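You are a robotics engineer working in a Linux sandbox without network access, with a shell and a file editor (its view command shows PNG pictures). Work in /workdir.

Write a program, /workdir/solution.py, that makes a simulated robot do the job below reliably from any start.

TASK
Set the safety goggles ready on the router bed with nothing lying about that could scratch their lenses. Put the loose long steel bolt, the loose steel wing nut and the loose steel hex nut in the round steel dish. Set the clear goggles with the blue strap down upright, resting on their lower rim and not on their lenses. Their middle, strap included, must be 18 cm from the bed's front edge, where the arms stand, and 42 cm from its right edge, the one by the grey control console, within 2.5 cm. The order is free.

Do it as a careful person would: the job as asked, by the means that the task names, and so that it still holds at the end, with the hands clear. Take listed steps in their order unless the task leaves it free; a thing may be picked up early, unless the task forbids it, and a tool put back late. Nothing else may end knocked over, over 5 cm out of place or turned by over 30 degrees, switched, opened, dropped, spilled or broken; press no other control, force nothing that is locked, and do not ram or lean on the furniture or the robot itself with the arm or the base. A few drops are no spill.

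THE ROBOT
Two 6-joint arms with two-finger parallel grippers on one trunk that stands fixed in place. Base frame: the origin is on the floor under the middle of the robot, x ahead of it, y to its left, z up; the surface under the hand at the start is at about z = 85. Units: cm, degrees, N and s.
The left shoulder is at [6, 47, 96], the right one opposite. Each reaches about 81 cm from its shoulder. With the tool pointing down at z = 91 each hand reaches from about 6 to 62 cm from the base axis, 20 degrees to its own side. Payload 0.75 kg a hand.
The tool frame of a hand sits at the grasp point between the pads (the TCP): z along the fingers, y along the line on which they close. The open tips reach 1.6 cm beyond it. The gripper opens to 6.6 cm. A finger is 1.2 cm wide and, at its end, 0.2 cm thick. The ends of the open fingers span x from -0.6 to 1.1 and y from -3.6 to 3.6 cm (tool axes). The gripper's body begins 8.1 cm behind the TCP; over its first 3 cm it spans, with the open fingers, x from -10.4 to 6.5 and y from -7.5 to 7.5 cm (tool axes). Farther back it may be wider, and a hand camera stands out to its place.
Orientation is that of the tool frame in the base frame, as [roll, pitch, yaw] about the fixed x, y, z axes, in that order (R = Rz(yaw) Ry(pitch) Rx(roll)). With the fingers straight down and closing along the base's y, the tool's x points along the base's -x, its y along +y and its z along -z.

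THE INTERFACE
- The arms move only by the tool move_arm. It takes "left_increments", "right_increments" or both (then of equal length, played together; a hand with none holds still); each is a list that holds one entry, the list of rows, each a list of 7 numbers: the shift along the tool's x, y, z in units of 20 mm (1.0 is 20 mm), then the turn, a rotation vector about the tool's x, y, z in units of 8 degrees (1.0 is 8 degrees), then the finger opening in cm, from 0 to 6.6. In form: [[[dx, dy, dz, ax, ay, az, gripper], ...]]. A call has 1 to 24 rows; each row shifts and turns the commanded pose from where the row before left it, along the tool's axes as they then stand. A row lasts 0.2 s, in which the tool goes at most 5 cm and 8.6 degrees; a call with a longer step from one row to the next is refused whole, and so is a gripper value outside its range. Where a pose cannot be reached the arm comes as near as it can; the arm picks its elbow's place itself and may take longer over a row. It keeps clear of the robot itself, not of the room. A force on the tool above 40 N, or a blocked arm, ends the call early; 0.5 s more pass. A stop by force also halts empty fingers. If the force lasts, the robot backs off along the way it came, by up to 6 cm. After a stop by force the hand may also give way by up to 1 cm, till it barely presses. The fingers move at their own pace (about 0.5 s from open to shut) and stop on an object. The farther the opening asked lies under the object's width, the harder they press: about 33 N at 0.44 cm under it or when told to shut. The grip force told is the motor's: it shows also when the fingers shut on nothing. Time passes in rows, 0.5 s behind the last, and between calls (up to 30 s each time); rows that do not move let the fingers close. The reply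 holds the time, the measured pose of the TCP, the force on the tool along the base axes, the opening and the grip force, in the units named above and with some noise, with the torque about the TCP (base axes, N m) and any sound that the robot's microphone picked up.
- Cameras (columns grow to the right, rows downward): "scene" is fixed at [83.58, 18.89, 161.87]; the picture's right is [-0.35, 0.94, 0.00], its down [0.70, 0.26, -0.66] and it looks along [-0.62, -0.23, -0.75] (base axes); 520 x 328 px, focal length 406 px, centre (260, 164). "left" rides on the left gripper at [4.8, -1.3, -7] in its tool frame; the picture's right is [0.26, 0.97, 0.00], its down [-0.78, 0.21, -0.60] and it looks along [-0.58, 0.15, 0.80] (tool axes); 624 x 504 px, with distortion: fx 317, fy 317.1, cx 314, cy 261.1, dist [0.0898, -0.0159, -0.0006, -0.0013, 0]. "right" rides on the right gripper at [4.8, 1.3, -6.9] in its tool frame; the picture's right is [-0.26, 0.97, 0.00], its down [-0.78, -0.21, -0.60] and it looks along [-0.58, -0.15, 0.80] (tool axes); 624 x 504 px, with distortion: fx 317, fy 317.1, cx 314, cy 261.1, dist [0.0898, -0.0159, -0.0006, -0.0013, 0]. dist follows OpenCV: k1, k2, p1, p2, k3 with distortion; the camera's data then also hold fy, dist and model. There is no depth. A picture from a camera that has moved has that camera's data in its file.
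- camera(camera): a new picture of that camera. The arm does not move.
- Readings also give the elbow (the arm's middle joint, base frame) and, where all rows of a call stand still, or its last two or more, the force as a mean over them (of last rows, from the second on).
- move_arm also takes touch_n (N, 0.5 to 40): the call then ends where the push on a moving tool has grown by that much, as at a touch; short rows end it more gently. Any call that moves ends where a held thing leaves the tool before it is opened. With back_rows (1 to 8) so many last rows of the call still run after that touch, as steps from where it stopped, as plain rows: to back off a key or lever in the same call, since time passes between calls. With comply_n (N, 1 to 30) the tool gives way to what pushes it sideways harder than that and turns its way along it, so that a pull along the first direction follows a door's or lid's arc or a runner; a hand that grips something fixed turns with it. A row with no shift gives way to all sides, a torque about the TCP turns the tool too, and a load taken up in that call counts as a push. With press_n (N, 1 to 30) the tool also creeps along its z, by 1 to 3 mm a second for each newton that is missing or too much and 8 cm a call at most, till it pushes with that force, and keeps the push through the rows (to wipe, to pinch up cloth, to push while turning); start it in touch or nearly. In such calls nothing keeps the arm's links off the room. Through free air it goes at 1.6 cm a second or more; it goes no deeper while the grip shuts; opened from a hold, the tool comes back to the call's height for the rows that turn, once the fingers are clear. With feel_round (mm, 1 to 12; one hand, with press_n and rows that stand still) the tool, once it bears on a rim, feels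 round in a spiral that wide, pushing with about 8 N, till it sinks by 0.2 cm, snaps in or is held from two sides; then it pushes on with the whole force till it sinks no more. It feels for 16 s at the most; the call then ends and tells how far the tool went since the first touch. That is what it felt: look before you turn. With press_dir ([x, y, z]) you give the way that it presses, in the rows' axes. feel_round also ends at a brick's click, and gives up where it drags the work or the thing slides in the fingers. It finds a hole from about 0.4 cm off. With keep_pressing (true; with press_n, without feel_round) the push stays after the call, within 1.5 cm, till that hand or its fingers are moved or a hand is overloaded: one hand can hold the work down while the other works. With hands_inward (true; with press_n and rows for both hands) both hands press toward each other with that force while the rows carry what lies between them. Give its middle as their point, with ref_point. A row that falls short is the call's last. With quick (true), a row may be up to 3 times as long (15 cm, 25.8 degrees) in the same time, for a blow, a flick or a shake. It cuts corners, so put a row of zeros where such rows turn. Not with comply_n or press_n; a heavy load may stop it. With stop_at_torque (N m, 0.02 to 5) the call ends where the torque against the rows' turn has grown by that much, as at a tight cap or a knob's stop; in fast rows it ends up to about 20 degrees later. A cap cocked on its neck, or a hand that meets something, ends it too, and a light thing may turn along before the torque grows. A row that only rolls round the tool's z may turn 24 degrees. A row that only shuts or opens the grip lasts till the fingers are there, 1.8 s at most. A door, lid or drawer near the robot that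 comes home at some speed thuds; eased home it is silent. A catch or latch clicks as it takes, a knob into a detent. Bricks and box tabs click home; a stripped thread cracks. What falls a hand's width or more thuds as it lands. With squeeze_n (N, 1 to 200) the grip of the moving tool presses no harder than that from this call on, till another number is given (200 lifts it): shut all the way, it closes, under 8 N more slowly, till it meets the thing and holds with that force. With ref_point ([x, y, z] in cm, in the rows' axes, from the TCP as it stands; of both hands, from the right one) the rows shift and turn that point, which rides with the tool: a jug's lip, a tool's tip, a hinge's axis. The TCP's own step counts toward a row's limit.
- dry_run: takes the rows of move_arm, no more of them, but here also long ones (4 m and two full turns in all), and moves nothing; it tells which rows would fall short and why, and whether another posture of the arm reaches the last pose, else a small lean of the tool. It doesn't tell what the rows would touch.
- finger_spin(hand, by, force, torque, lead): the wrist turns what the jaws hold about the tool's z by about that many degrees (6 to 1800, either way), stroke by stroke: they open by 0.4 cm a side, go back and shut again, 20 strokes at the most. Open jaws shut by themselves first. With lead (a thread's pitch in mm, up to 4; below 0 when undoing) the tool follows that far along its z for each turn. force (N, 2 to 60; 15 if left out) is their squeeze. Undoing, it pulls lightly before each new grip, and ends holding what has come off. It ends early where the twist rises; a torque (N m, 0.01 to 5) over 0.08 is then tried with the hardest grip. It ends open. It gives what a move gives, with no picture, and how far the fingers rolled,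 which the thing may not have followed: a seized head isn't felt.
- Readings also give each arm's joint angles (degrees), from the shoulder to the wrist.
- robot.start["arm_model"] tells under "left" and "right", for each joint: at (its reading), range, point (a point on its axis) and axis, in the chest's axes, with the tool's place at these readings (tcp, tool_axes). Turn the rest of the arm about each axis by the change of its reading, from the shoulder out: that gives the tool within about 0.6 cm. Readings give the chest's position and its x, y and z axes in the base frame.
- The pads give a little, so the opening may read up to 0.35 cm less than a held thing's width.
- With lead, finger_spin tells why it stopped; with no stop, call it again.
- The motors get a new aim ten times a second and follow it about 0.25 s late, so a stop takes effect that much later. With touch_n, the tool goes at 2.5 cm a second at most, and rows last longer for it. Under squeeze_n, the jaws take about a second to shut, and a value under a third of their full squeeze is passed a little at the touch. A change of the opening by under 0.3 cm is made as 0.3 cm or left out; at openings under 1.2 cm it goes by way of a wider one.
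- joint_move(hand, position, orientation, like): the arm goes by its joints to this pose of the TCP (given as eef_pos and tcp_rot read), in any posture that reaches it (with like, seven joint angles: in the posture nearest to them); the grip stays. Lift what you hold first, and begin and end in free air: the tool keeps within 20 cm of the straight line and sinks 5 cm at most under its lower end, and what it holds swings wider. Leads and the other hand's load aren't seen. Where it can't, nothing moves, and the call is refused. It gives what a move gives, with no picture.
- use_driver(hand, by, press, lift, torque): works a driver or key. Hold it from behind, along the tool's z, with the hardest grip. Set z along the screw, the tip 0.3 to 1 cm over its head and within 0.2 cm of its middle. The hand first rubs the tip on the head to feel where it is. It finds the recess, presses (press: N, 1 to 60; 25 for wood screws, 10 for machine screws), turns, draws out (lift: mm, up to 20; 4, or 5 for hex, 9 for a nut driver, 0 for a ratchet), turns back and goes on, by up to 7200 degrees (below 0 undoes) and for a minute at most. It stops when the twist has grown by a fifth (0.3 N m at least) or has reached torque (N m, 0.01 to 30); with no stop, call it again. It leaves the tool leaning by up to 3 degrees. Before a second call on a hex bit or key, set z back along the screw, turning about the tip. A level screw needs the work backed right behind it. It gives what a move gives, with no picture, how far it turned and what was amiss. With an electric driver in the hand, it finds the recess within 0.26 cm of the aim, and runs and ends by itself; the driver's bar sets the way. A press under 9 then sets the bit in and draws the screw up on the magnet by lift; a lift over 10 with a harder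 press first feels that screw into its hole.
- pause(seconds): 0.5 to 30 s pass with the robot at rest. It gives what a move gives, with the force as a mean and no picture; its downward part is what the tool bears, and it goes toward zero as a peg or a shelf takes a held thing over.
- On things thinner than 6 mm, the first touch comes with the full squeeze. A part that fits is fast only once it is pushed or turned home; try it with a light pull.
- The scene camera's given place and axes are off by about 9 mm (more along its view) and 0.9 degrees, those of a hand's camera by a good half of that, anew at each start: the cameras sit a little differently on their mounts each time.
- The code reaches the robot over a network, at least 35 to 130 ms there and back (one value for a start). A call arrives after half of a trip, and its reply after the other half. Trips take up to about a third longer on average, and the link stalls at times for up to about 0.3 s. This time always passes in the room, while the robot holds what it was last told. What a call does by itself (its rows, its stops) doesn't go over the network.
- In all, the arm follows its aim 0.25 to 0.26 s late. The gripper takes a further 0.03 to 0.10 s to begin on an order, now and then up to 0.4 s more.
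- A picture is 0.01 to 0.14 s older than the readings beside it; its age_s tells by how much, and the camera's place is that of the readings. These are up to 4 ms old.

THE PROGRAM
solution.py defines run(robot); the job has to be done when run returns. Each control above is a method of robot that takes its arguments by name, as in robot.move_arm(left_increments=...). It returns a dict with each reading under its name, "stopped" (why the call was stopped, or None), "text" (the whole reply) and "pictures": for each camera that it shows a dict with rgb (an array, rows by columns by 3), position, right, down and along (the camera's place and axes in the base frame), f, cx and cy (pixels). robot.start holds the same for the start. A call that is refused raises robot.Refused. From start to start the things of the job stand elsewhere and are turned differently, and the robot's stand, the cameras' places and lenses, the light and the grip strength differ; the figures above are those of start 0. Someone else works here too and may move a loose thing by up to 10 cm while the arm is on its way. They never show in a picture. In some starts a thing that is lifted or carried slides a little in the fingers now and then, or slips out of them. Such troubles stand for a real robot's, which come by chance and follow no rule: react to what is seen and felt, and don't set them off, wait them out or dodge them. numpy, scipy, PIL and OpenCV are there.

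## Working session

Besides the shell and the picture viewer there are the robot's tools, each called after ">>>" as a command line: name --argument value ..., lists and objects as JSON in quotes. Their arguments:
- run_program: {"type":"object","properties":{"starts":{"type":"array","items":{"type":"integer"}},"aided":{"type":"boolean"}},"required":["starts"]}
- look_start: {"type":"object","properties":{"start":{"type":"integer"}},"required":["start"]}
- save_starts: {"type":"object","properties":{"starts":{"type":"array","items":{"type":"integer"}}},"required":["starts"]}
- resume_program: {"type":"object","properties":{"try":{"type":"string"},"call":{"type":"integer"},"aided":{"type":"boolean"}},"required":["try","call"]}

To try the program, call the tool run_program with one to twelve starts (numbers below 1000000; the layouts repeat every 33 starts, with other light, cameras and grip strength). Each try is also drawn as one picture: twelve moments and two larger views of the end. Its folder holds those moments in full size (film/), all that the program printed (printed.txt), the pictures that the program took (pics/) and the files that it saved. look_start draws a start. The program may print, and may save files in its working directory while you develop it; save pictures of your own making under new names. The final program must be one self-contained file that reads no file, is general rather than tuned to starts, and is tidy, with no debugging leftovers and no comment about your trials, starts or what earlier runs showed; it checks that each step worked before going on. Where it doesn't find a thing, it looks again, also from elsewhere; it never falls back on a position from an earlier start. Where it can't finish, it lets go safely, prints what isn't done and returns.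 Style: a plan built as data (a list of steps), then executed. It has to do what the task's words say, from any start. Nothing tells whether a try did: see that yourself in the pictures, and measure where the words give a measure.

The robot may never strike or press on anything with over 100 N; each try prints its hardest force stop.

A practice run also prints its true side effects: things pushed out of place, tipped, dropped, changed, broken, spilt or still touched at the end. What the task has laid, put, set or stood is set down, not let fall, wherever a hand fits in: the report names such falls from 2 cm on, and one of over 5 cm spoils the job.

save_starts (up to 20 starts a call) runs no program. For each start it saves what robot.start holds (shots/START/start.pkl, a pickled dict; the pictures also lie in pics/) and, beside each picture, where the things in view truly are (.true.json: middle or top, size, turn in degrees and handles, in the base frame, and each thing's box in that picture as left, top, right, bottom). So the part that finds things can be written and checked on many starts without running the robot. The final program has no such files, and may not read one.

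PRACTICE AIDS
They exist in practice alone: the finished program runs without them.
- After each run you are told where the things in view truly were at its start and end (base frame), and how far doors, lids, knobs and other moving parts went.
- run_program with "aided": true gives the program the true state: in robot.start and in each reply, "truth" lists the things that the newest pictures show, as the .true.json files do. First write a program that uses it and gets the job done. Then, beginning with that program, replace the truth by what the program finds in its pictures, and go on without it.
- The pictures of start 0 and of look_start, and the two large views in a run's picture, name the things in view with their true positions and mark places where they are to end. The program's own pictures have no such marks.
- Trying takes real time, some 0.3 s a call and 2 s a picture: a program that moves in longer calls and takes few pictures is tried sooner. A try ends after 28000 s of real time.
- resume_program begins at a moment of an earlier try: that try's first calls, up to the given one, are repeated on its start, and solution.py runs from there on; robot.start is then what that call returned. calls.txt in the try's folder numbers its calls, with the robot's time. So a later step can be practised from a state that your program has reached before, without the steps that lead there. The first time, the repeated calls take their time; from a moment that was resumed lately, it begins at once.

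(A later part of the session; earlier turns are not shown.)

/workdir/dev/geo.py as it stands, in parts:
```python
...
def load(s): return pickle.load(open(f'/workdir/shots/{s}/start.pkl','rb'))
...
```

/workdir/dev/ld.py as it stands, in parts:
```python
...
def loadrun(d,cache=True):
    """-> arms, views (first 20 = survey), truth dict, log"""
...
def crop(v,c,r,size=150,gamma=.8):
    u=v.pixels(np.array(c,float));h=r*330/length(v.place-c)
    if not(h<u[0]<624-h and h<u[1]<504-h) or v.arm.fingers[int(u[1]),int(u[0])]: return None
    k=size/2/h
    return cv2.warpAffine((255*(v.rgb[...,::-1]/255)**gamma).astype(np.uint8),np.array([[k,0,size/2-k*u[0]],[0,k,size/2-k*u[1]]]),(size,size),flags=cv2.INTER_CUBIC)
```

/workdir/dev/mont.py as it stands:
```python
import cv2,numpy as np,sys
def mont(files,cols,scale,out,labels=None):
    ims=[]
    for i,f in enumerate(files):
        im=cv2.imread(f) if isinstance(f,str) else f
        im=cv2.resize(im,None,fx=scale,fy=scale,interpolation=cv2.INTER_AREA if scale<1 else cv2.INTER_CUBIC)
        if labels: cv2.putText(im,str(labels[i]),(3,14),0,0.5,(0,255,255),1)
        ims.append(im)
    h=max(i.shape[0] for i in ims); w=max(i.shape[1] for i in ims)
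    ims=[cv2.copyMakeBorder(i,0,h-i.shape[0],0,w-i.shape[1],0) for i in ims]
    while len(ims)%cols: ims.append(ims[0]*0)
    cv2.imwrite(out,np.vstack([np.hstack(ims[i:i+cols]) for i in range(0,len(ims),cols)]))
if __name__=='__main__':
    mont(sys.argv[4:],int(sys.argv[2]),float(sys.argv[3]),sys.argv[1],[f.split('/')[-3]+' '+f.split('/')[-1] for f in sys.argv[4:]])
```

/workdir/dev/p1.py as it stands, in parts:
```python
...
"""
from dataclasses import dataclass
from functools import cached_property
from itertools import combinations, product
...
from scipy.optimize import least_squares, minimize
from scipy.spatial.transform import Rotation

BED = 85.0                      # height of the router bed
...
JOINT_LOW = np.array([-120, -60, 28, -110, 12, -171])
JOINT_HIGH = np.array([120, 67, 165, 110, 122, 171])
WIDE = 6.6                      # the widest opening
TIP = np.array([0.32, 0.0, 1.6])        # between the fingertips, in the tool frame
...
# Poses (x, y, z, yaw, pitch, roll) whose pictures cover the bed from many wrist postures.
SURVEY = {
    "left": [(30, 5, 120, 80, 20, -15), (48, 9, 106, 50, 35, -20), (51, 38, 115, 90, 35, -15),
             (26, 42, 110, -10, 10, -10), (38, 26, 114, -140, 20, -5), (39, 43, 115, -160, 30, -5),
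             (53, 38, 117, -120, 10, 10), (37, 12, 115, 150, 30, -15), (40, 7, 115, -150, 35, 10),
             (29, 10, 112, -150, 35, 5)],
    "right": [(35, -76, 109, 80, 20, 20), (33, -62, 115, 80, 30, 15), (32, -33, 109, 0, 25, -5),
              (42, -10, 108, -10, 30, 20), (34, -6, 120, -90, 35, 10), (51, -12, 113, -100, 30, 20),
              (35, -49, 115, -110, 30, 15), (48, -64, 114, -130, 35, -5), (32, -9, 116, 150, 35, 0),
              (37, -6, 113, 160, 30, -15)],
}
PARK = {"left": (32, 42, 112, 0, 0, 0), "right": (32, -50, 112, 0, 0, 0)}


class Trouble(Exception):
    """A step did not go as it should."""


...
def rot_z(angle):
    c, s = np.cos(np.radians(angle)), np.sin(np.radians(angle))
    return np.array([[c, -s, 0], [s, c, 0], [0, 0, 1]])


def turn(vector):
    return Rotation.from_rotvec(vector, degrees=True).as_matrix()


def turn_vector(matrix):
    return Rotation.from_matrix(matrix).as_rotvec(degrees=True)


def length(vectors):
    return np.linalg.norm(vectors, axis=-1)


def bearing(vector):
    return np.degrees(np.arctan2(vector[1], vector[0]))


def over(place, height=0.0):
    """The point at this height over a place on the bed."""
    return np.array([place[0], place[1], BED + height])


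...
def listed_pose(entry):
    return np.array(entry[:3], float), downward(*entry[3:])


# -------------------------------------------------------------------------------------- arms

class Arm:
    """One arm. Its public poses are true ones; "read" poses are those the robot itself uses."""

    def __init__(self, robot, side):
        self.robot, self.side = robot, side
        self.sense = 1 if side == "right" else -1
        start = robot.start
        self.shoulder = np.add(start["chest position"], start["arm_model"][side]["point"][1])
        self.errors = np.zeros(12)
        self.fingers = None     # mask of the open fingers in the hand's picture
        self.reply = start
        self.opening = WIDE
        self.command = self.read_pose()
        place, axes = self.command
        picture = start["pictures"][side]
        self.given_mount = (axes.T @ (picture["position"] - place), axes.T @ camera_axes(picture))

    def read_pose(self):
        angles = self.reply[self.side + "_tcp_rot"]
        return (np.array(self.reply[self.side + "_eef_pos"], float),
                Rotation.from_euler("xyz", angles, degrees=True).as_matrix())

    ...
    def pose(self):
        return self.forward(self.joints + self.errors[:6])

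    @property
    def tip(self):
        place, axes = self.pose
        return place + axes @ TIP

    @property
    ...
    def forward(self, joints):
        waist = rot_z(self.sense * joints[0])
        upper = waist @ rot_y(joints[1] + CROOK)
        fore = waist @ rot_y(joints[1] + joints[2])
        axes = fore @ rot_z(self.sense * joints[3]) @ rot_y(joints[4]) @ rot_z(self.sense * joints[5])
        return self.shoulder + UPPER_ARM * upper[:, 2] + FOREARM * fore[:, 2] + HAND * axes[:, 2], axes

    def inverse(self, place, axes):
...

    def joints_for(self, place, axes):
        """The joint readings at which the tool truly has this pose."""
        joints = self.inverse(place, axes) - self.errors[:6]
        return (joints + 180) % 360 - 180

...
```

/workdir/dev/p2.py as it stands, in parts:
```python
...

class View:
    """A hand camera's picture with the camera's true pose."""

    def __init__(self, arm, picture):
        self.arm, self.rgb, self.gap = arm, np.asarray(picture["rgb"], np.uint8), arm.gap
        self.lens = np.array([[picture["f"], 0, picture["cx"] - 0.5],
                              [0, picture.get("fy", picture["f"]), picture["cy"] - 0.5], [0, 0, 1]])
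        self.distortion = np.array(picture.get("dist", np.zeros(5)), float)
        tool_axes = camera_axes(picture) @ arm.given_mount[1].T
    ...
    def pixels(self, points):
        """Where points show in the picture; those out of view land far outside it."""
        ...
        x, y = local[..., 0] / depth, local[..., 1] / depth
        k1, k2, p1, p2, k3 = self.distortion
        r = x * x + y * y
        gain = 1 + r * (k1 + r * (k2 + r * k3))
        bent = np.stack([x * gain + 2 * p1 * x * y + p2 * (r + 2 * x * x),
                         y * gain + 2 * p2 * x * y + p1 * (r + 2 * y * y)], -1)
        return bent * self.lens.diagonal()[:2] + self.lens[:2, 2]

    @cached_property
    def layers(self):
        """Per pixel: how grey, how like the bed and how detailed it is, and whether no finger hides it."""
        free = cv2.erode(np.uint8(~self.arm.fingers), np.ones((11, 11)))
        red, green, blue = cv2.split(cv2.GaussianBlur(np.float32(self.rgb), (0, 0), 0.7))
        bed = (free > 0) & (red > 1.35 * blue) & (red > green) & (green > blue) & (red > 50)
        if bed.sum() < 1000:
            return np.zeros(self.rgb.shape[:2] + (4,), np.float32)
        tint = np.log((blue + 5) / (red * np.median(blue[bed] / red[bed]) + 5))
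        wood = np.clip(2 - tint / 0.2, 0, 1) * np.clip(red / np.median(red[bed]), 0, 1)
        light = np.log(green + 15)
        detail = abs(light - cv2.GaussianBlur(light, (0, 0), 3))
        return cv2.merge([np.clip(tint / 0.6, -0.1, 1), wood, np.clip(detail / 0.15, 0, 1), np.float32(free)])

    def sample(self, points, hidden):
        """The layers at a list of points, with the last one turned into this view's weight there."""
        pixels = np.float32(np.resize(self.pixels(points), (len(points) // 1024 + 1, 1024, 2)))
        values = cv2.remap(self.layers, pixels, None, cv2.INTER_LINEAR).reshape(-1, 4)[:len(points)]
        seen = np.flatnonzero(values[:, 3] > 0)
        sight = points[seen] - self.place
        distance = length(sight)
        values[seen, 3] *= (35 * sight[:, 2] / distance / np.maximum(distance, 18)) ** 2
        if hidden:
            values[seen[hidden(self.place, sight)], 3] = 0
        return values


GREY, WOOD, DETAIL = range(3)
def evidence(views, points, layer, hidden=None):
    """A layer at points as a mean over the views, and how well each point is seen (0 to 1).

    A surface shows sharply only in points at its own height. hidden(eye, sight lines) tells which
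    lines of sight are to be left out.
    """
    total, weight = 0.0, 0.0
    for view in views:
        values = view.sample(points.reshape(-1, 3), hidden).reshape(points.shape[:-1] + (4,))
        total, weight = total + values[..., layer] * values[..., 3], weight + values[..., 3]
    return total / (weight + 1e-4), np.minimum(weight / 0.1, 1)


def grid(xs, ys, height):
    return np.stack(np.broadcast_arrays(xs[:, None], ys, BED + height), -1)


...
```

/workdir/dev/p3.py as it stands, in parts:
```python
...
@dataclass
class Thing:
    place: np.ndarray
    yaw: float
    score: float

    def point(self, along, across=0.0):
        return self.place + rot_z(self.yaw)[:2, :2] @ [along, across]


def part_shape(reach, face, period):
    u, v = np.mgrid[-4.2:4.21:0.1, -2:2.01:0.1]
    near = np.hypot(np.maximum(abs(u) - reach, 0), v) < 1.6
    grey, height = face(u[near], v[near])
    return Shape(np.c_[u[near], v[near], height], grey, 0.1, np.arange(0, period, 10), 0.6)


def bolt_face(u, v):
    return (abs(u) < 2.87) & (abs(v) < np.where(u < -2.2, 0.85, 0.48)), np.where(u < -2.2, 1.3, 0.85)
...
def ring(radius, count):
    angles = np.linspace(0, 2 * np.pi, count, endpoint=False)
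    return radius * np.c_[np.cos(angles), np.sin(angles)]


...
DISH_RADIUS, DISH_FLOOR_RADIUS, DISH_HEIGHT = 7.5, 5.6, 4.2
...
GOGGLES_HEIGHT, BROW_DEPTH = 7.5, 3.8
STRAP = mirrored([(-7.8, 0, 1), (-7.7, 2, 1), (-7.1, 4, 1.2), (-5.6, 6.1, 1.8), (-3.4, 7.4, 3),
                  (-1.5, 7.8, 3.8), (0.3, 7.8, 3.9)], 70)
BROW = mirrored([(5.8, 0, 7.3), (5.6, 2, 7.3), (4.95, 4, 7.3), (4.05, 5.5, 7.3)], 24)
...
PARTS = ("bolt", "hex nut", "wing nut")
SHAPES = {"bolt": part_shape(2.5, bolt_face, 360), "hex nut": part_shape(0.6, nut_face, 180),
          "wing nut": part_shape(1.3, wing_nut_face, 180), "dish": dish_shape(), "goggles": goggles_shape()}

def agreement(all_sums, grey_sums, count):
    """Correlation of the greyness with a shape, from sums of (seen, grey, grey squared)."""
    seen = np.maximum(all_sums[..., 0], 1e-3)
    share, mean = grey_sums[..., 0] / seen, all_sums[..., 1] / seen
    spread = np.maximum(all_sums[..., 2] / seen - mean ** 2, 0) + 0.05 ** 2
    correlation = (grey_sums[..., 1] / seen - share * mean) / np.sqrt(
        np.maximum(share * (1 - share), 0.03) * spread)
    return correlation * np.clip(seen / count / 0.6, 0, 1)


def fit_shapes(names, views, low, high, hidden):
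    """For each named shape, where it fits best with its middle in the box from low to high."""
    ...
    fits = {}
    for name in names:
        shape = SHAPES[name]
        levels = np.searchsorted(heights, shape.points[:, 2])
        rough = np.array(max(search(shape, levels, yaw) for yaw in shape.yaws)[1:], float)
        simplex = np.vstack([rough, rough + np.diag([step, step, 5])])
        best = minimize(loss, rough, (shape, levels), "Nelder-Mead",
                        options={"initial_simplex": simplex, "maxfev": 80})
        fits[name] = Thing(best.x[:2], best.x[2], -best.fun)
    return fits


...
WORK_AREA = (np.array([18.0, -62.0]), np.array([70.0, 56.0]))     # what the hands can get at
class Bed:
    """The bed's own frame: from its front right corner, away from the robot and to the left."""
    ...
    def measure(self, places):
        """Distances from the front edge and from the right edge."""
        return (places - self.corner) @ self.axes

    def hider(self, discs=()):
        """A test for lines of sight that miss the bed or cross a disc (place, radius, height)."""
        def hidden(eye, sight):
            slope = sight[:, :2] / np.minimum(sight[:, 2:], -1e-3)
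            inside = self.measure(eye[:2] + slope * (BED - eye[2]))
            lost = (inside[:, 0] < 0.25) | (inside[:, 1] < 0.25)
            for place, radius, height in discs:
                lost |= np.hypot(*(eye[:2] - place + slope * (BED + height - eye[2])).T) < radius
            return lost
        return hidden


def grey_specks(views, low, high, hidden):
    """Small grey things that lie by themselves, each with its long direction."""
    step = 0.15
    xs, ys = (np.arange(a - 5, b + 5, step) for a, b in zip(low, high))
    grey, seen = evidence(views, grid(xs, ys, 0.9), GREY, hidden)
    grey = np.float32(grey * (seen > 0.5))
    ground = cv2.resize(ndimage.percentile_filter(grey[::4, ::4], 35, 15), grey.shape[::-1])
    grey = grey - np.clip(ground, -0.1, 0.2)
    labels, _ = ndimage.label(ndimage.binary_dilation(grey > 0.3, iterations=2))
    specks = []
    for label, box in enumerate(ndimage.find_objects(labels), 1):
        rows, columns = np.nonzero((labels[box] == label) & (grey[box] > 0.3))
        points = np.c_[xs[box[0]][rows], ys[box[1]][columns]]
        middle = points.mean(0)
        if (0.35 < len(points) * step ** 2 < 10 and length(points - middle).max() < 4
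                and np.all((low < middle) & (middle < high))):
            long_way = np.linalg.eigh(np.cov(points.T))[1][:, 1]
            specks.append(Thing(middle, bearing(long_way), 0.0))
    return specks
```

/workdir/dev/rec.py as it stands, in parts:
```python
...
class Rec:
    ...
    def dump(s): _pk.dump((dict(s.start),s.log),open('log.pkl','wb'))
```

View /workdir/dev/mos0.png

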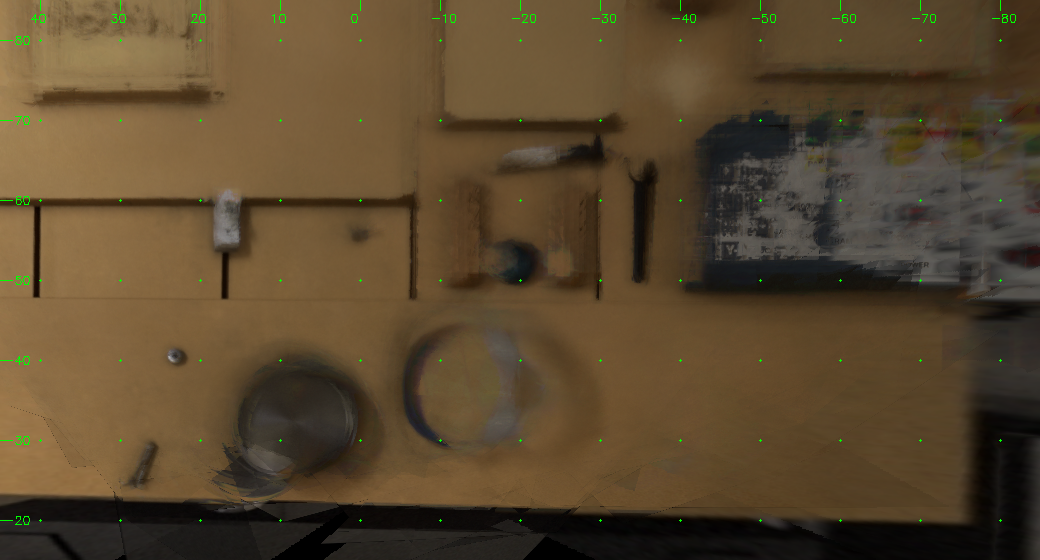

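```bash
cd /workdir/dev && cat > e10.py <<'E'
from ld import *
ims=[]
for d in ('006_start30','006_start24'):
    arms,V,T,log=loadrun(d)
    c=np.array(T['safety goggles']['centre'])
    for v in sorted(V,key=lambda v:length(v.place-c)):
        im=crop(v,c,10,300)
        if im is not None and len(ims)<(6 if d.endswith('30') else 12): ims.append(im)
cv2.imwrite('m.png',np.vstack([np.hstack(ims[i:i+4]) for i in (0,4,8)]))
# lag model
for d in ('006_start30','006_start24','006_start8'):
    arms,V,T,log=loadrun(d)
    for a in arms:
        last=None;X=[];
        for n,k,r in log:
            if 'left_eef_pos' not in r: continue
            a.reply=r;q=a.joints
            if n=='joint_move' and k['hand']==a.side and last is not None:
                cmd=np.delete(k['like'],2); X.append((cmd-q,np.sign(q-last)*(abs(q-last)>3),q))
            last=q
        L,S,Q=map(np.array,zip(*X))
        s=lambda x:np.sin(np.radians(x))
        out=[]
        for j in range(6):
            m=S[:,j]!=0
            A=np.c_[S[:,j],np.ones(len(S))]
            co=np.linalg.lstsq(A[m],L[m,j],rcond=None)[0]; out.append('%.2f%+.2f~%.2f'%(*co,np.std(A[m]@co-L[m,j])))
        print(d,a.side,*out)
E
python3 e10.py
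```

```text
Traceback (most recent call last):
  File "/workdir/dev/e10.py", line 9, in <module>
    cv2.imwrite('m.png',np.vstack([np.hstack(ims[i:i+4]) for i in (0,4,8)]))
                        ~~~~~~~~~^^^^^^^^^^^^^^^^^^^^^^^^^^^^^^^^^^^^^^^^^^
ValueError: all the input array dimensions except for the concatenation axis must match exactly, but along dimension 1, the array at index 0 has size 1200 and the array at index 2 has size 300
```

View /workdir/dev/m.png

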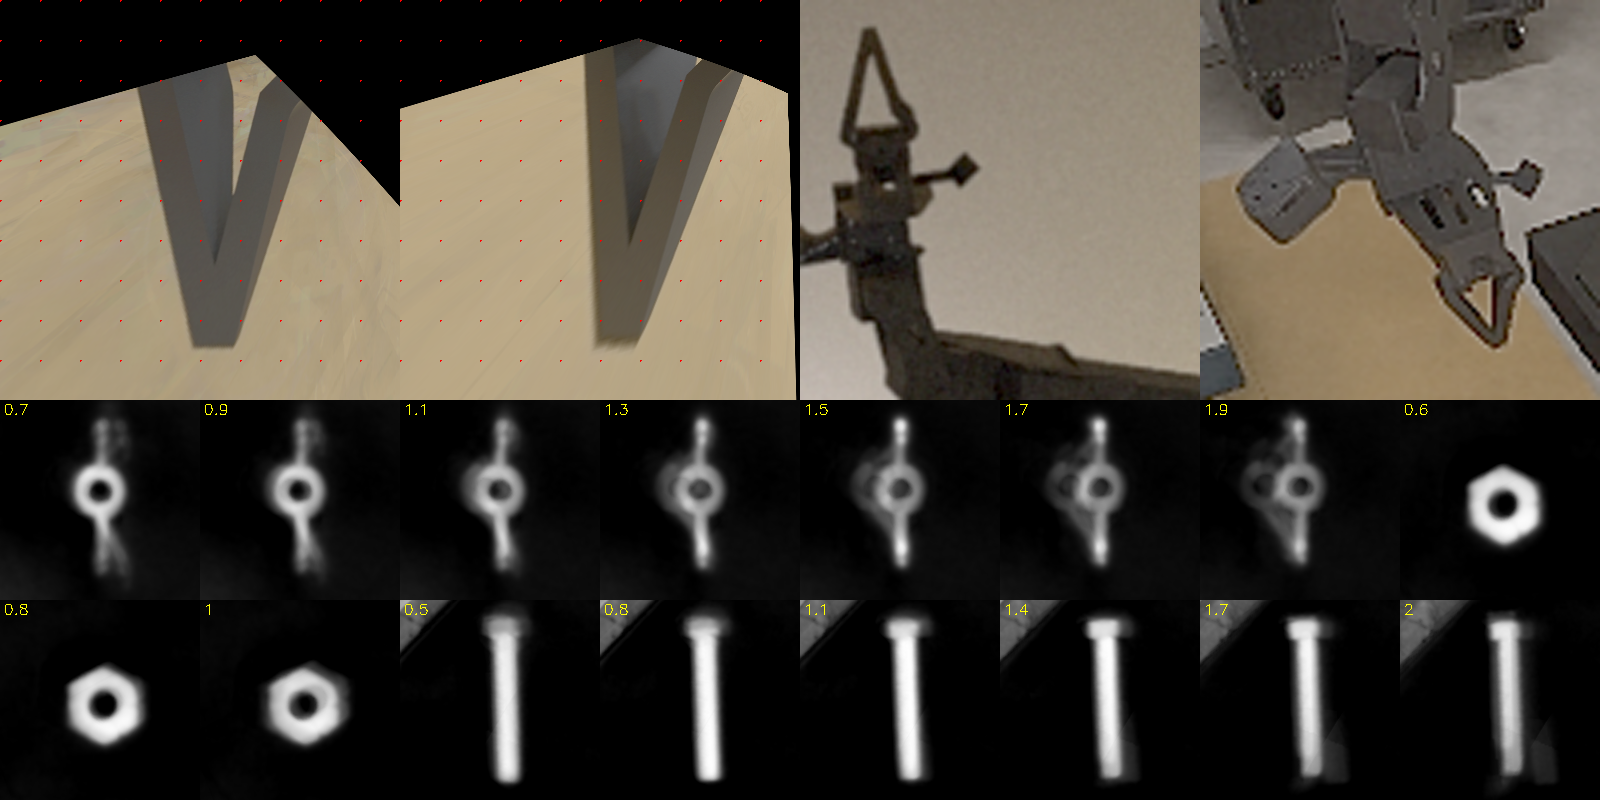

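```bash
cd /workdir/dev && sed -i 's/for i in (0,4,8)/for i in (0,4)/' e10.py && python3 e10.py
```

```text
006_start30 left 0.20+0.02~0.08 0.74-0.98~0.36 0.37-0.28~0.31 0.25-0.06~0.18 0.25-0.05~0.23 0.39-0.01~0.18
006_start30 right 0.24+0.02~0.09 0.85-0.98~0.36 0.62-0.38~0.15 0.31+0.01~0.25 0.34-0.08~0.13 0.25-0.00~0.18
006_start24 left 0.21-0.00~0.07 0.95-1.10~0.35 0.49-0.37~0.18 0.32-0.06~0.20 0.27-0.05~0.15 0.25-0.02~0.15
006_start24 right 0.22-0.02~0.09 0.85-0.99~0.31 0.47-0.36~0.19 0.23+0.08~0.18 0.24+0.01~0.21 0.24+0.01~0.07
006_start8 left 0.17+0.03~0.08 0.88-0.92~0.40 0.69-0.51~0.22 0.26-0.05~0.18 0.28+0.04~0.18 0.30+0.05~0.17
006_start8 right 0.23+0.00~0.09 0.86-1.06~0.36 0.49-0.27~0.31 0.28+0.01~0.16 0.31-0.09~0.24 0.29+0.05~0.15
```

View /workdir/dev/m.png

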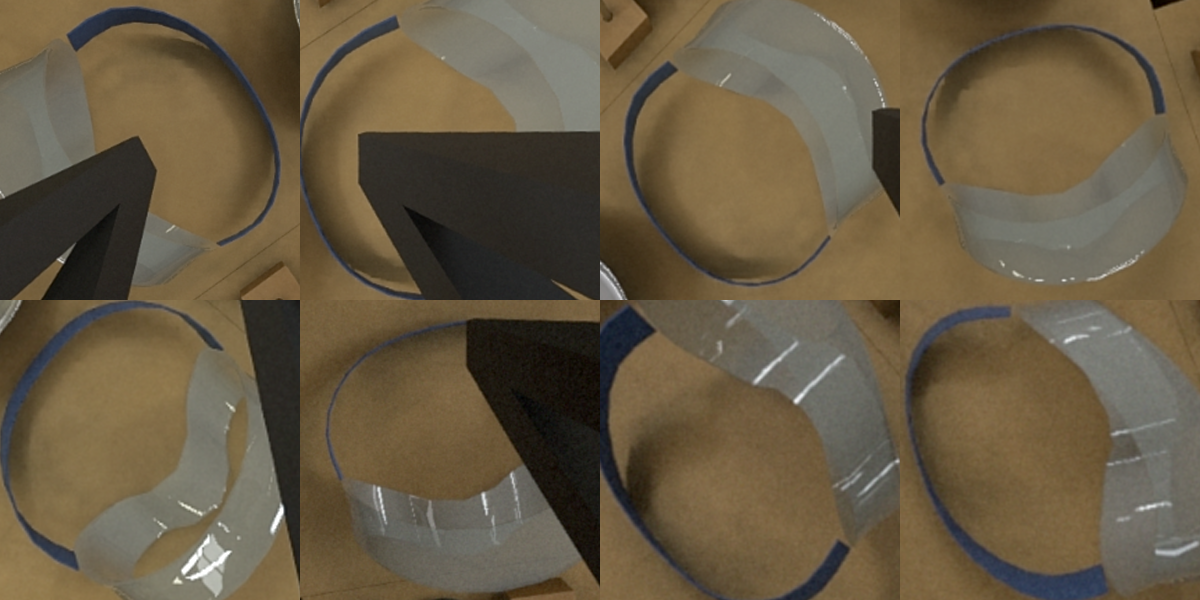

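```bash
cd /workdir/dev && cp p1.py p1_old.py && cp p2.py p2_old.py && cp p3.py p3_old.py && python3 - <<'E'
import re,numpy as np
exec(open('p1.py').read())
for s in SURVEY:
    print(s,[tuple(int(round(x)) for x in listed_pose(e)[0]+listed_pose(e)[1]@TIP)+e[3:] for e in SURVEY[s]])
E
python3 - <<'E'
import pickle
st,log=pickle.load(open('/workdir/runs/006_start30/log.pkl','rb'))
print(st['arm_model']['left']['point'][1], [k for k in log[1][2]]); print(log[1][2]['text'][:300])
E
```

```text
left [(30, 4, 119, 80, 20, -15), (48, 8, 105, 50, 35, -20), (51, 37, 114, 90, 35, -15), (25, 42, 109, -10, 10, -10), (39, 27, 113, -140, 20, -5), (40, 43, 114, -160, 30, -5), (54, 38, 116, -120, 10, 10), (38, 12, 114, 150, 30, -15), (41, 7, 114, -150, 35, 10), (30, 10, 111, -150, 35, 5)]
right [(34, -77, 108, 80, 20, 20), (32, -63, 114, 80, 30, 15), (31, -33, 108, 0, 25, -5), (41, -9, 107, -10, 30, 20), (34, -5, 119, -90, 35, 10), (52, -11, 112, -100, 30, 20), (36, -48, 114, -110, 30, 15), (49, -63, 113, -130, 35, -5), (33, -10, 115, 150, 35, 0), (38, -6, 112, 160, 30, -15)]
[6.0, 47.0, 0.0] ['stopped', 'text', 'time_s', 'left_eef_pos', 'left_tcp_rot', 'left_ft_force', 'left_mean force', 'left_moment', 'left_finger_gap', 'left_grasp_force', 'left_joint angles', 'left_elbow', 'right_eef_pos', 'right_tcp_rot', 'right_ft_force', 'right_mean force', 'right_moment', 'right_finger_gap', 'right_grasp_force', 'right_joint angles', 'right_elbow', "left joints allow a turn about the tool's z of", 'chest position', 'chest axes', 'truth', 'pictures']
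time_s: 2.5
left_eef_pos: [32.44, 41.8, 111.35]
left_tcp_rot: [179.8, -1.0, 179.9]
left_ft_force: [11.7, -3.9, 6.4]
left_mean force: [11.86, -3.3, 6.02]
left_moment: [-0.01, -0.2, 0.02]
left_finger_gap: 6.59
left_grasp_force: 0.0
left_joint angles: [11.1, -15.5, 0.0, 96.3, 0.0, 100.3, 11.0]
left_elb
```

```bash
cd /workdir/dev && python3 - <<'E'
s=open('p1.py').read()
s=s.replace('from functools import cached_property','from functools import cache, cached_property')
s=s.replace('from dataclasses import dataclass','from dataclasses import dataclass, replace')
s=s.replace('from scipy.spatial.transform','from scipy.spatial import KDTree\nfrom scipy.spatial.transform')
a=s.index('SURVEY = {');b=s.index('class Trouble')
s=s[:a]+'''SURVEY = {
    "left": [(30, 4, 119, 80, 20, -15), (48, 8, 105, 50, 35, -20), (51, 37, 114, 90, 35, -15),
             (25, 42, 109, -10, 10, -10), (39, 27, 113, -140, 20, -5), (40, 43, 114, -160, 30, -5),
             (54, 38, 116, -120, 10, 10), (38, 12, 114, 150, 30, -15), (41, 7, 114, -150, 35, 10),
             (30, 10, 111, -150, 35, 5)],
    "right": [(34, -77, 108, 80, 20, 20), (32, -63, 114, 80, 30, 15), (31, -33, 108, 0, 25, -5),
              (41, -9, 107, -10, 30, 20), (34, -5, 119, -90, 35, 10), (52, -11, 112, -100, 30, 20),
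              (36, -48, 114, -110, 30, 15), (49, -63, 113, -130, 35, -5), (33, -10, 115, 150, 35, 0),
              (38, -6, 112, 160, 30, -15)],
}
PARK = {"left": (32, 52, 110, 0, 0, 0), "right": (32, -56, 110, 0, 0, 0)}


'''+s[b:]
s=s.replace('WIDE = 6.6 ','FRICTION = np.array([.2, .75, .45, .25, .25, .25])      # by how much friction holds each joint back\nWIDE = 6.6 ')
s=s.replace('''# -------------------------------------------------------------------------------------- arms
''','''def line(start, end, pace=1.8):
    """Poses from start to end, on average pace apart, that begin and end gently."""
    twist = turn_vector(end[1] @ start[1].T)
    count = int(max(length(end[0] - start[0]) / pace, length(twist) / 3.2)) + 1
    shares = (1 - np.cos(np.linspace(0, np.pi, count + 1)[1:])) / 2
    return [(start[0] + share * (end[0] - start[0]), turn(share * twist) @ start[1]) for share in shares]


def raised(pose, by):
    return pose[0] + [0, 0, by], pose[1]


def drawn_back(pose, height):
    """The pose moved along the fingers till the tips are at this height over the bed."""
    tip, axes = pose
    return tip + axes[:, 2] * (BED + height - tip[2]) / axes[2, 2], axes


# -------------------------------------------------------------------------------------- arms
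''')
s=s.replace('''    """One arm. Its public poses are true ones; "read" poses are those the robot itself uses."""''','''    """One arm. A pose is the fingertips' true one; a read pose is the TCP's, as the robot has it."""''')
s=s.replace('''        self.opening = WIDE
''','''        self.opening = WIDE
        self.heading = np.zeros(6)      # the way each joint last turned
''')
s=s.replace('''        return self.forward(self.joints + self.errors[:6])

    @property
    def tip(self):
        place, axes = self.pose
        return place + axes @ TIP
''','''        place, axes = self.forward(self.joints + self.errors[:6])
        return place + axes @ TIP, axes

    @property
    def height(self):
        return self.pose[0][2] - BED
''')
a=s.index('    def joints_for');
s=s[:a]+'''    def joints_for(self, pose):
        """The joint readings at which the hand has this pose."""
        joints = self.inverse(pose[0] - pose[1] @ TIP, pose[1]) - self.errors[:6]
        return (joints + 180) % 360 - 180

    def reaches(self, *poses):
        return all(np.all((JOINT_LOW < joints) & (joints < JOINT_HIGH))
                   for joints in map(self.joints_for, poses))

    def note(self, reply):
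        self.reply = reply
        if reply["stopped"]:
            self.command, self.heading = self.read_pose(), np.zeros(6)
            raise Trouble(f"the {self.side} arm stopped: {reply['stopped']}")

    def swing(self, pose):
        """Go to a pose through free air, by the joints."""
        joints = self.joints_for(pose)
        place, axes = self.forward(joints)
        angles = Rotation.from_matrix(axes).as_euler("xyz", degrees=True)
        reply = self.robot.joint_move(hand=self.side, position=place.tolist(), orientation=angles.tolist(),
                                      like=np.insert(joints, 2, 0).tolist())
        self.heading = np.clip(self.heading + (joints - self.inverse(*self.command)) / FRICTION, -1, 1)
        self.command = place, axes
        self.note(reply)

    def play(self, read_poses, **options):
        for first in range(0, len(read_poses), 24):
            path = [self.command] + read_poses[first:first + 24]
            rows = [np.r_[axes.T @ (next_place - place) / 2, turn_vector(axes.T @ next_axes) / 8,
                          self.opening].tolist()
                    for (place, axes), (next_place, next_axes) in zip(path, path[1:])]
            reply = self.robot.move_arm(**{self.side + "_increments": [rows]}, **options)
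            self.command = path[-1]
            self.note(reply)

    def glide(self, goal, pace=1.8):
        """Go to a pose on a straight line, each joint's command leading by what it trails."""
        joints = self.joints
        lead = self.inverse(*self.command) - joints
        read_poses = []
        for wanted in map(self.joints_for, line(self.pose, goal, pace)):
            heading = np.clip(self.heading + (wanted - joints) / 0.08, -1, 1)
            lead += FRICTION * (heading - self.heading)
            joints, self.heading = wanted, heading
            read_poses.append(self.forward(joints + lead))
        self.play(read_poses)

    def settle(self, goal, pace=1.8, within=0.12):
        """Glide to a pose and correct what is left."""
        for _ in range(4):
            self.glide(goal, pace)
            if length(self.pose[0] - goal[0]) < within:
                break

    def feel_down(self, goal):
        """Sink to where the hand bears on something, at about this pose, and take the push off."""
        self.settle(raised(goal, 1.3), 0.8, 0.2)
        self.glide(raised(goal, 0.7), 0.2)
        free = self.upward_force
        DBG = [round(free)]
        for _ in range(12):
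            above = self.pose[0][2] - goal[0][2]
            lead = self.inverse(*self.command) - self.joints
            self.glide(raised(goal, above - 0.15))
            DBG.append((np.round(self.pose[0] - goal[0], 2).tolist(), round(self.upward_force)))
            if self.upward_force > free + 12:
                break
        print(DBG)
        self.play([raised(self.command, 0.3)])

    def grip(self, opening, **options):
        self.opening = min(opening, WIDE)
        self.play([self.command] * 3, **options)

    def look(self):
        return View(self, self.robot.camera(camera=self.side)["pictures"][self.side])


'''
open('p1.py','w').write(s)

s=open('p2.py').read()
a=s.index('    @cached_property\n    def layers');b=s.index('        red, green, blue')
s=s[:a]+'''    def outline(self, solids, margin):
        """A mask of what convex solids, given by their points, cover in the picture."""
        mask = np.zeros(self.rgb.shape[:2], np.uint8)
        for solid in solids:
            if np.all((solid - self.place) @ self.axes[:, 2] > 0):
                hull = cv2.convexHull(np.int32(self.pixels(solid)))
                width = 2 * margin * self.lens[0, 0] / length(solid - self.place).mean()
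                cv2.polylines(cv2.fillConvexPoly(mask, hull, 1), [hull], True, 1, int(width) + 3)
        return mask > 0

    @cached_property
    def layers(self):
        """Per pixel: how grey, how like the bed and how detailed it is, and whether no finger hides it."""
        fingers = self.arm.fingers
        if self.gap < WIDE - 0.2:
            wedge = np.array([finger_spread(up, self.gap) * [x, y, -1]
                              for up, x, y in product((0, 6), (-1, 1), (-1, 1))])
            fingers = self.outline([self.tool[0] + (TIP + wedge) @ self.tool[1].T], 0.2)
            fingers = np.maximum.accumulate(fingers)
        free = cv2.erode(np.uint8(~fingers), np.ones((11, 11)))
'''+s[b:]
s=s.replace('''            values[seen[hidden(self.place, sight)], 3] = 0''','''            values[seen[hidden(self, sight, pixels.reshape(-1, 2)[seen])], 3] = 0''')
s=s.replace('''hidden(eye, sight lines) tells which
    lines of sight are to be left out.''','''hidden(view, sight lines, pixels)
    tells which lines of sight are to be left out.''')
s=s.replace('''class View:''','''def finger_spread(up, gap):
    """How far the fingers extend along the tool's x and y at this distance behind their tips."""
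    return np.stack([0.55 + 0.37 * up, gap / 2 + 0.3 + 0.35 * up, up], -1)


class View:''')
open('p2.py','w').write(s.rstrip()+'\n\n\n')

s=open('p3.py').read()
s=s.replace('''class Thing:
    place: np.ndarray
    yaw: float
    score: float

    def point(self, along, across=0.0):
        return self.place + rot_z(self.yaw)[:2, :2] @ [along, across]
''','''class Thing:
    name: str
    place: np.ndarray
    yaw: float
    score: float = 0.0

    def point(self, along):
        return self.place + rot_z(self.yaw)[:2, 0] * along

    @property
    def solids(self):
        return [over(self.place) + solid @ rot_z(self.yaw).T for solid in SOLIDS[self.name]]

    @property
    def recognised(self):
        return self.score >= SHAPES[self.name].enough
''')
s=s.replace('Thing(best.x[:2]','Thing(name, best.x[:2]').replace('Thing(middle, bearing(long_way), 0.0)','Thing("speck", middle, bearing(long_way))')
s=s.replace('''

def agreement(''','''

def block(half_length, half_width, height):
    return np.array(list(product(np.linspace(-half_length, half_length, 9),
                                 np.linspace(-half_width, half_width, 3), (0, height))))


def goggles_solids():
    frame = [BROW * [1, 1, 0] + [shift, 0, height]
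             for shift in np.linspace(-1.9, 2.1, 5) for height in (0, GOGGLES_HEIGHT)]
    temples = np.array(list(product((0, 1, 2, 3), (-7.6, 7.6), (1.5, 6))))
    strap = [np.vstack([STRAP[first:first + 11] + [0, 0, edge] for edge in (-1, 1)])
             for first in range(0, len(STRAP), 10)]
    return [np.vstack(frame + [temples])] + strap


# Each thing's bulk, as the points of convex solids.
SOLIDS = {
    "bolt": [block(2.9, 0.9, 1.7)], "hex nut": [block(0.9, 0.85, 0.9)], "wing nut": [block(1.9, 0.6, 1.9)],
    "dish": [np.vstack([np.c_[ring(radius, 80), np.full(80, height)] for radius, height in
                        np.linspace((DISH_FLOOR_RADIUS, 0), (DISH_RADIUS, DISH_HEIGHT), 6)])],
    "goggles": goggles_solids(),
}


def agreement(''')
a=s.index('    def hider');b=s.index('def grey_specks')
s=s[:a]+'''    def hider(self, things=()):
        """A test for lines of sight that miss the bed or meet one of these things."""
        solids = [solid for thing in things for solid in thing.solids]
        covered = cache(lambda view: np.pad(view.outline(solids, 0.45), (0, 2), "edge"))

        def hidden(view, sight, pixels):
            slope = sight[:, :2] / np.minimum(sight[:, 2:], -1e-3)
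            inside = self.measure(view.place[:2] + slope * (BED - view.place[2]))
            columns, rows = pixels.astype(int).T
            return (inside.min(1) < 0.25) | covered(view)[rows, columns]
        return hidden


def standing_points(views, hidden):
    """Points over the bed behind which hardly any view shows the bed: something stands there."""
    xs, ys = (np.arange(low, high, 0.3) for low, high in zip(*WORK_AREA))
    found = []
    for height in (1.2, 2, 2.8, 3.6, 4.4, 5.5, 7):
        points = grid(xs, ys, height)
        wood, seen = evidence(views, points, WOOD, hidden)
        found.append(points[(wood < 0.3) & (seen == 1)])
    return np.vstack(found)


'''+s[b:]
open('p3.py','w').write(s)
E
cat > e9.py <<'E'
from ld import *
import time
NM={'bolt':'bolt','hex nut':'nut','wing nut':'wing nut','dish':'steel parts dish','goggles':'safety goggles'}
ims=[]
for d in sys.argv[1:]:
    arms,V,T,log=loadrun(d);V=V[:20] if not d.startswith('005') else V[:52:2];t=time.time()
    bed=Bed(V);s=T['router bed front strip']['top'];tc=np.array([s[0]-12.8,s[1]-73]);print(d,bed.corner-tc,round(bed.yaw,2))
    err=lambda n,f:bed.measure(f.place)-(T[NM[n]]['centre'][:2]-tc)
    F=fit_shapes(('dish','goggles'),V,*WORK_AREA,bed.hider())
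    for n,f in F.items(): print('  ',n,err(n,f),round(f.yaw-T[NM[n]]['yaw']),round(f.score,2),round(time.time()-t,1))
    th=list(F.values());h=bed.hider(th)
    for sp in grey_specks(V,*WORK_AREA,h):
        F=fit_shapes(PARTS,V,sp.place-1.2,sp.place+1.2,h);n=max(F,key=lambda n:F[n].score)
        if F[n].recognised: th.append(F[n])
        print('  ',sp.place,n,err(n,F[n]),round((F[n].yaw-T[NM[n]]['yaw']+180)%360-180),np.array([f.score for f in F.values()]),round(time.time()-t,1))
    P=standing_points(V,bed.hider(th));print(len(P),round(time.time()-t,1))
    xs,ys=np.arange(70,18,-.15),np.arange(56,-62,-.15)
    g,seen=evidence(V,grid(xs,ys,.9),GREY,h); w,_=evidence(V,grid(xs,ys,2),WOOD,h)
    a=cv2.cvtColor(np.uint8(np.clip(g*seen,0,1)*255),cv2.COLOR_GRAY2BGR);a[seen<.5]=(80,0,0)
    b=cv2.cvtColor(np.uint8(np.clip(w,0,1)*255),cv2.COLOR_GRAY2BGR)
    for p in P: cv2.circle(b,(int((56-p[1])/.15),int((70-p[0])/.15)),1,cv2.applyColorMap(np.uint8([[(p[2]-85)*36]]),cv2.COLORMAP_JET)[0,0].tolist(),-1)
    ims.append(np.hstack([a,b]))
cv2.imwrite('m.png',np.vstack(ims))
E
python3 e9.py 006_start30 006_start8 005_start9
```

```text
006_start30 [0.52 0.3 ] 0.59
   dish [0.09 0.04] -67 0.97 10.0
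   goggles [0.07 0.22] 269 0.83 10.0
   [ 29.72 -16.97] wing nut [-24.06  -9.34] -72 [0.47 0.41 0.51] 12.0
   [ 30.64 -11.77] bolt [ -8.96 -42.41] 144 [0.42 0.32 0.35] 13.1
   [40.33 31.21] bolt [0.14 0.03] 2 [0.91 0.47 0.54] 14.2
   [39.57 20.17] hex nut [0.09 0.09] 58 [0.34 0.89 0.53] 15.2
   [53.72 -7.02] wing nut [-0.03  0.05] -180 [0.49 0.71 0.78] 16.3
44269 17.4
006_start8 [0.07 0.2 ] 0.05
   dish [ 0.02 -0.06] 12 0.97 9.3
   goggles [0.09 0.21] 268 0.92 9.3
   [25.7 22.6] bolt [0.09 0.01] 1 [0.9  0.51 0.54] 11.5
   [43.46 30.62] hex nut [-0.03 -0.  ] -52 [0.36 0.89 0.52] 12.6
   [52.23 20.74] wing nut [0.01 0.01] -179 [0.54 0.65 0.81] 13.8
   [ 64.26 -51.31] bolt [ 39.45 -72.37] -153 [0.41 0.38 0.26] 14.9
48705 16.0
calibrated on 15432 matches, to 0.28 pxTraceback (most recent call last):
  File "/workdir/dev/e9.py", line 7, in <module>
    bed=Bed(V);s=T['router bed front strip']['top'];tc=np.array([s[0]-12.8,s[1]-73]);print(d,bed.corner-tc,round(bed.yaw,2))
  File "/workdir/dev/p3.py", line 194, in __init__
    raise Trouble("the bed's right edge was not found")
ld.Trouble: the bed's right edge was not found
```

View /workdir/dev/m.png

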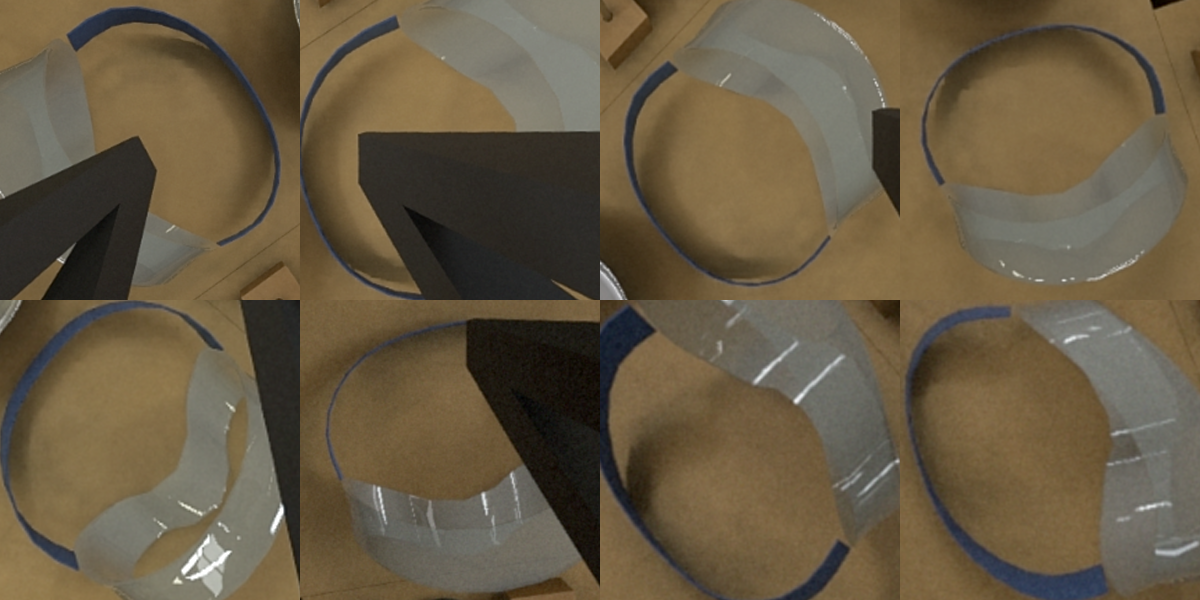

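```bash
cd /workdir/dev && python3 e9.py 006_start30 006_start8 006_start24 | tail -8
```

```text
   dish [0.13 0.15] 82 0.96 8.2
   goggles [0.04 0.19] 268 0.89 8.2
   [33.81 15.34] bolt [0.17 0.2 ] 2 [0.88 0.46 0.55] 10.0
   [ 36.08 -10.53] bolt [  2.5  -25.31] 74 [0.56 0.53 0.45] 11.0
   [ 37.05 -19.1 ] hex nut [ -5.24 -45.86] 4 [0.48 0.57 0.56] 12.0
   [42.52 26.95] hex nut [0.07 0.2 ] -69 [0.35 0.9  0.5 ] 13.0
   [48.08  4.41] wing nut [0.15 0.22] 180 [0.49 0.71 0.78] 14.0
32916 15.0
```

View /workdir/dev/m.png

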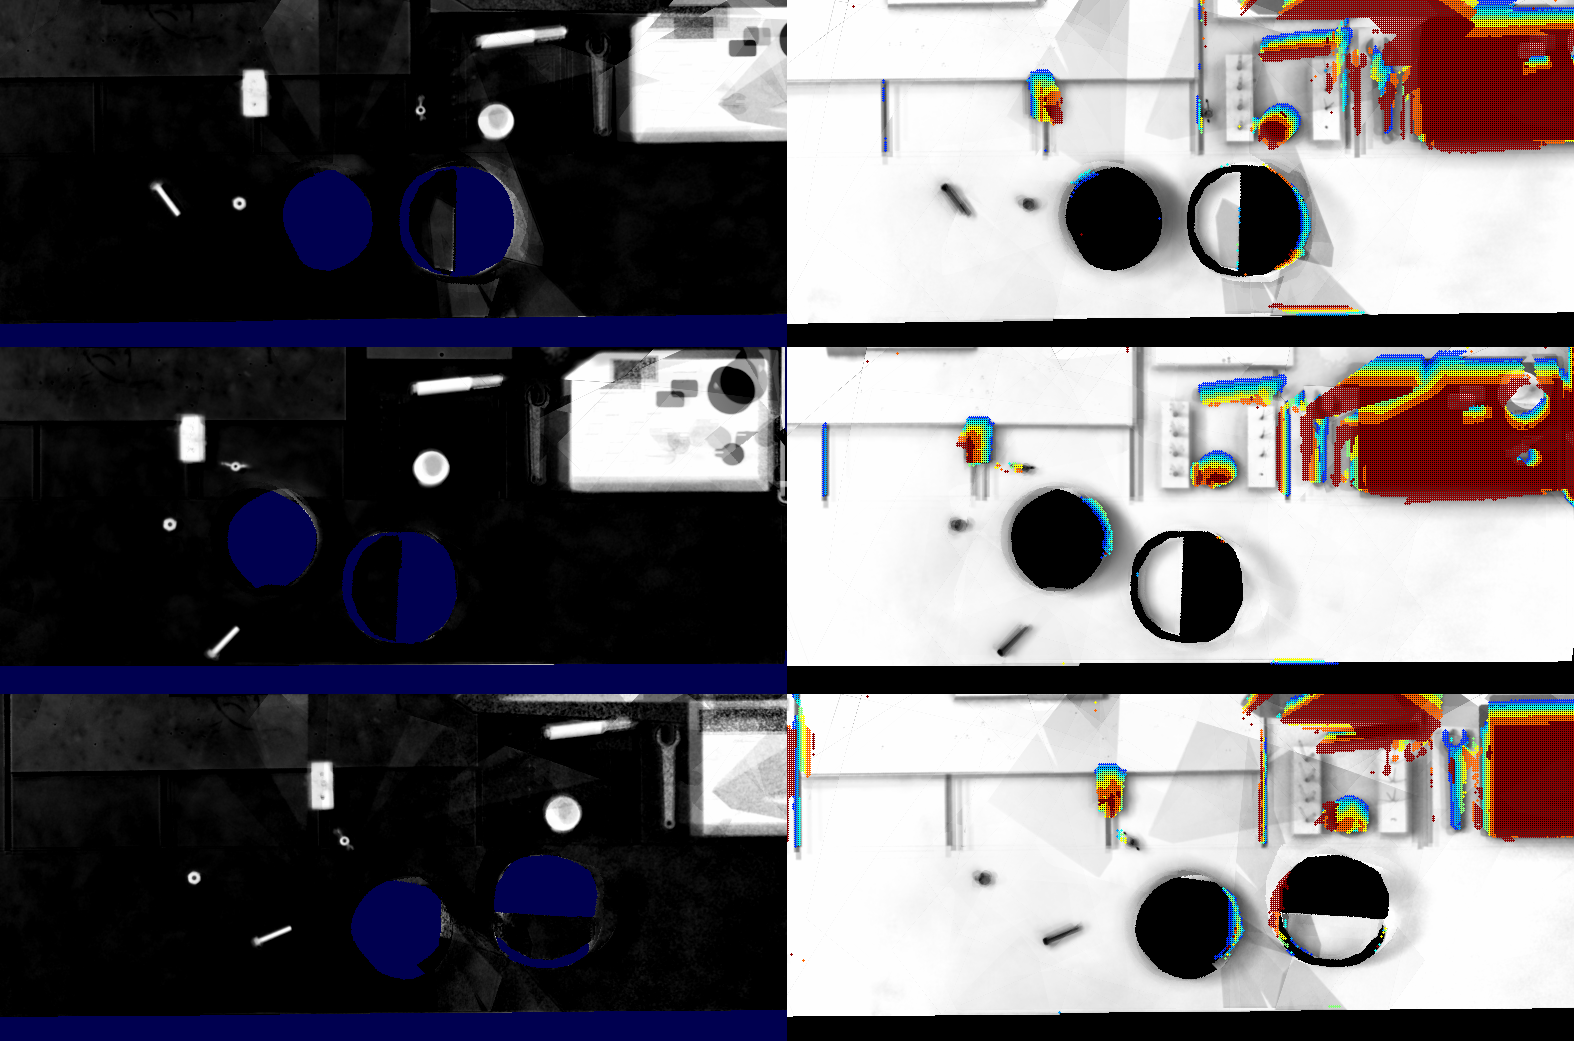

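```bash
cd /workdir/dev && cat > e11.py <<'E'
from ld import *
import time
NM={'bolt':'bolt','hex nut':'nut','wing nut':'wing nut','dish':'steel parts dish','goggles':'safety goggles'}
def standing_points(views, hidden):
    xs, ys = (np.arange(low, high, 0.2) for low, high in zip(*WORK_AREA))
    heights = np.arange(-0.5, 7.1, 0.5)
    sharp=[];coh=[]
    for height in heights:
        points = grid(xs, ys, height)
        total=0;own=0;W=0;W2=0;en=0
        for view in views:
            v = view.sample(points.reshape(-1, 3), hidden).reshape(len(xs),len(ys),4)
            w=np.sqrt(cv2.erode(v[...,3],np.ones((5,5))))
            g=np.array(np.gradient(cv2.GaussianBlur(v[...,WOOD],(0,0),.7)))
            total=total+w*g;e=(g*g).sum(0);own=own+w*w*e;W=W+w;W2=W2+w*w;en=en+w*e
        cross=(total**2).sum(0)-own
        B=lambda x:cv2.GaussianBlur(x,(0,0),2.5)
        sharp.append(B(cross/(W*W-W2+.3)));coh.append(B(cross)/(B(W*en-own)+1e-3*B(W*W-W2+.3)))
    sharp=np.array(sharp);coh=np.array(coh)
    return xs,ys,heights,sharp,coh
ims=[]
for d in sys.argv[1:]:
    arms,V,T,log=loadrun(d);V=V[:20];t=time.time()
    bed=Bed(V);s=T['router bed front strip']['top'];tc=np.array([s[0]-12.8,s[1]-73])
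    th=[Thing(n,bed.place(*(T[m]['centre'][:2]-tc)),T[m]['yaw']-90*(n=='goggles')) for n,m in NM.items()]
    xs,ys,H,sharp,coh=R=standing_points(V,bed.hider(th));print(round(time.time()-t,1))
    pickle.dump(R,open(f'/tmp/{d}.pkl','wb'))
    row=[]
    for S,thr in((sharp,.002),(coh,.45)):
        h=H[S.argmax(0)];a=cv2.applyColorMap(np.uint8(np.clip(h+.5,0,7)*36),cv2.COLORMAP_JET);a[S.max(0)<thr]=255
        row.append(cv2.resize(a[::-1,::-1],None,fx=1.33,fy=1.33,interpolation=0))
    ims.append(np.hstack(row))
cv2.imwrite('m.png',np.vstack(ims))
E
python3 e11.py 006_start30 006_start8 006_start24
```

```text
6.9
5.8
5.9
```

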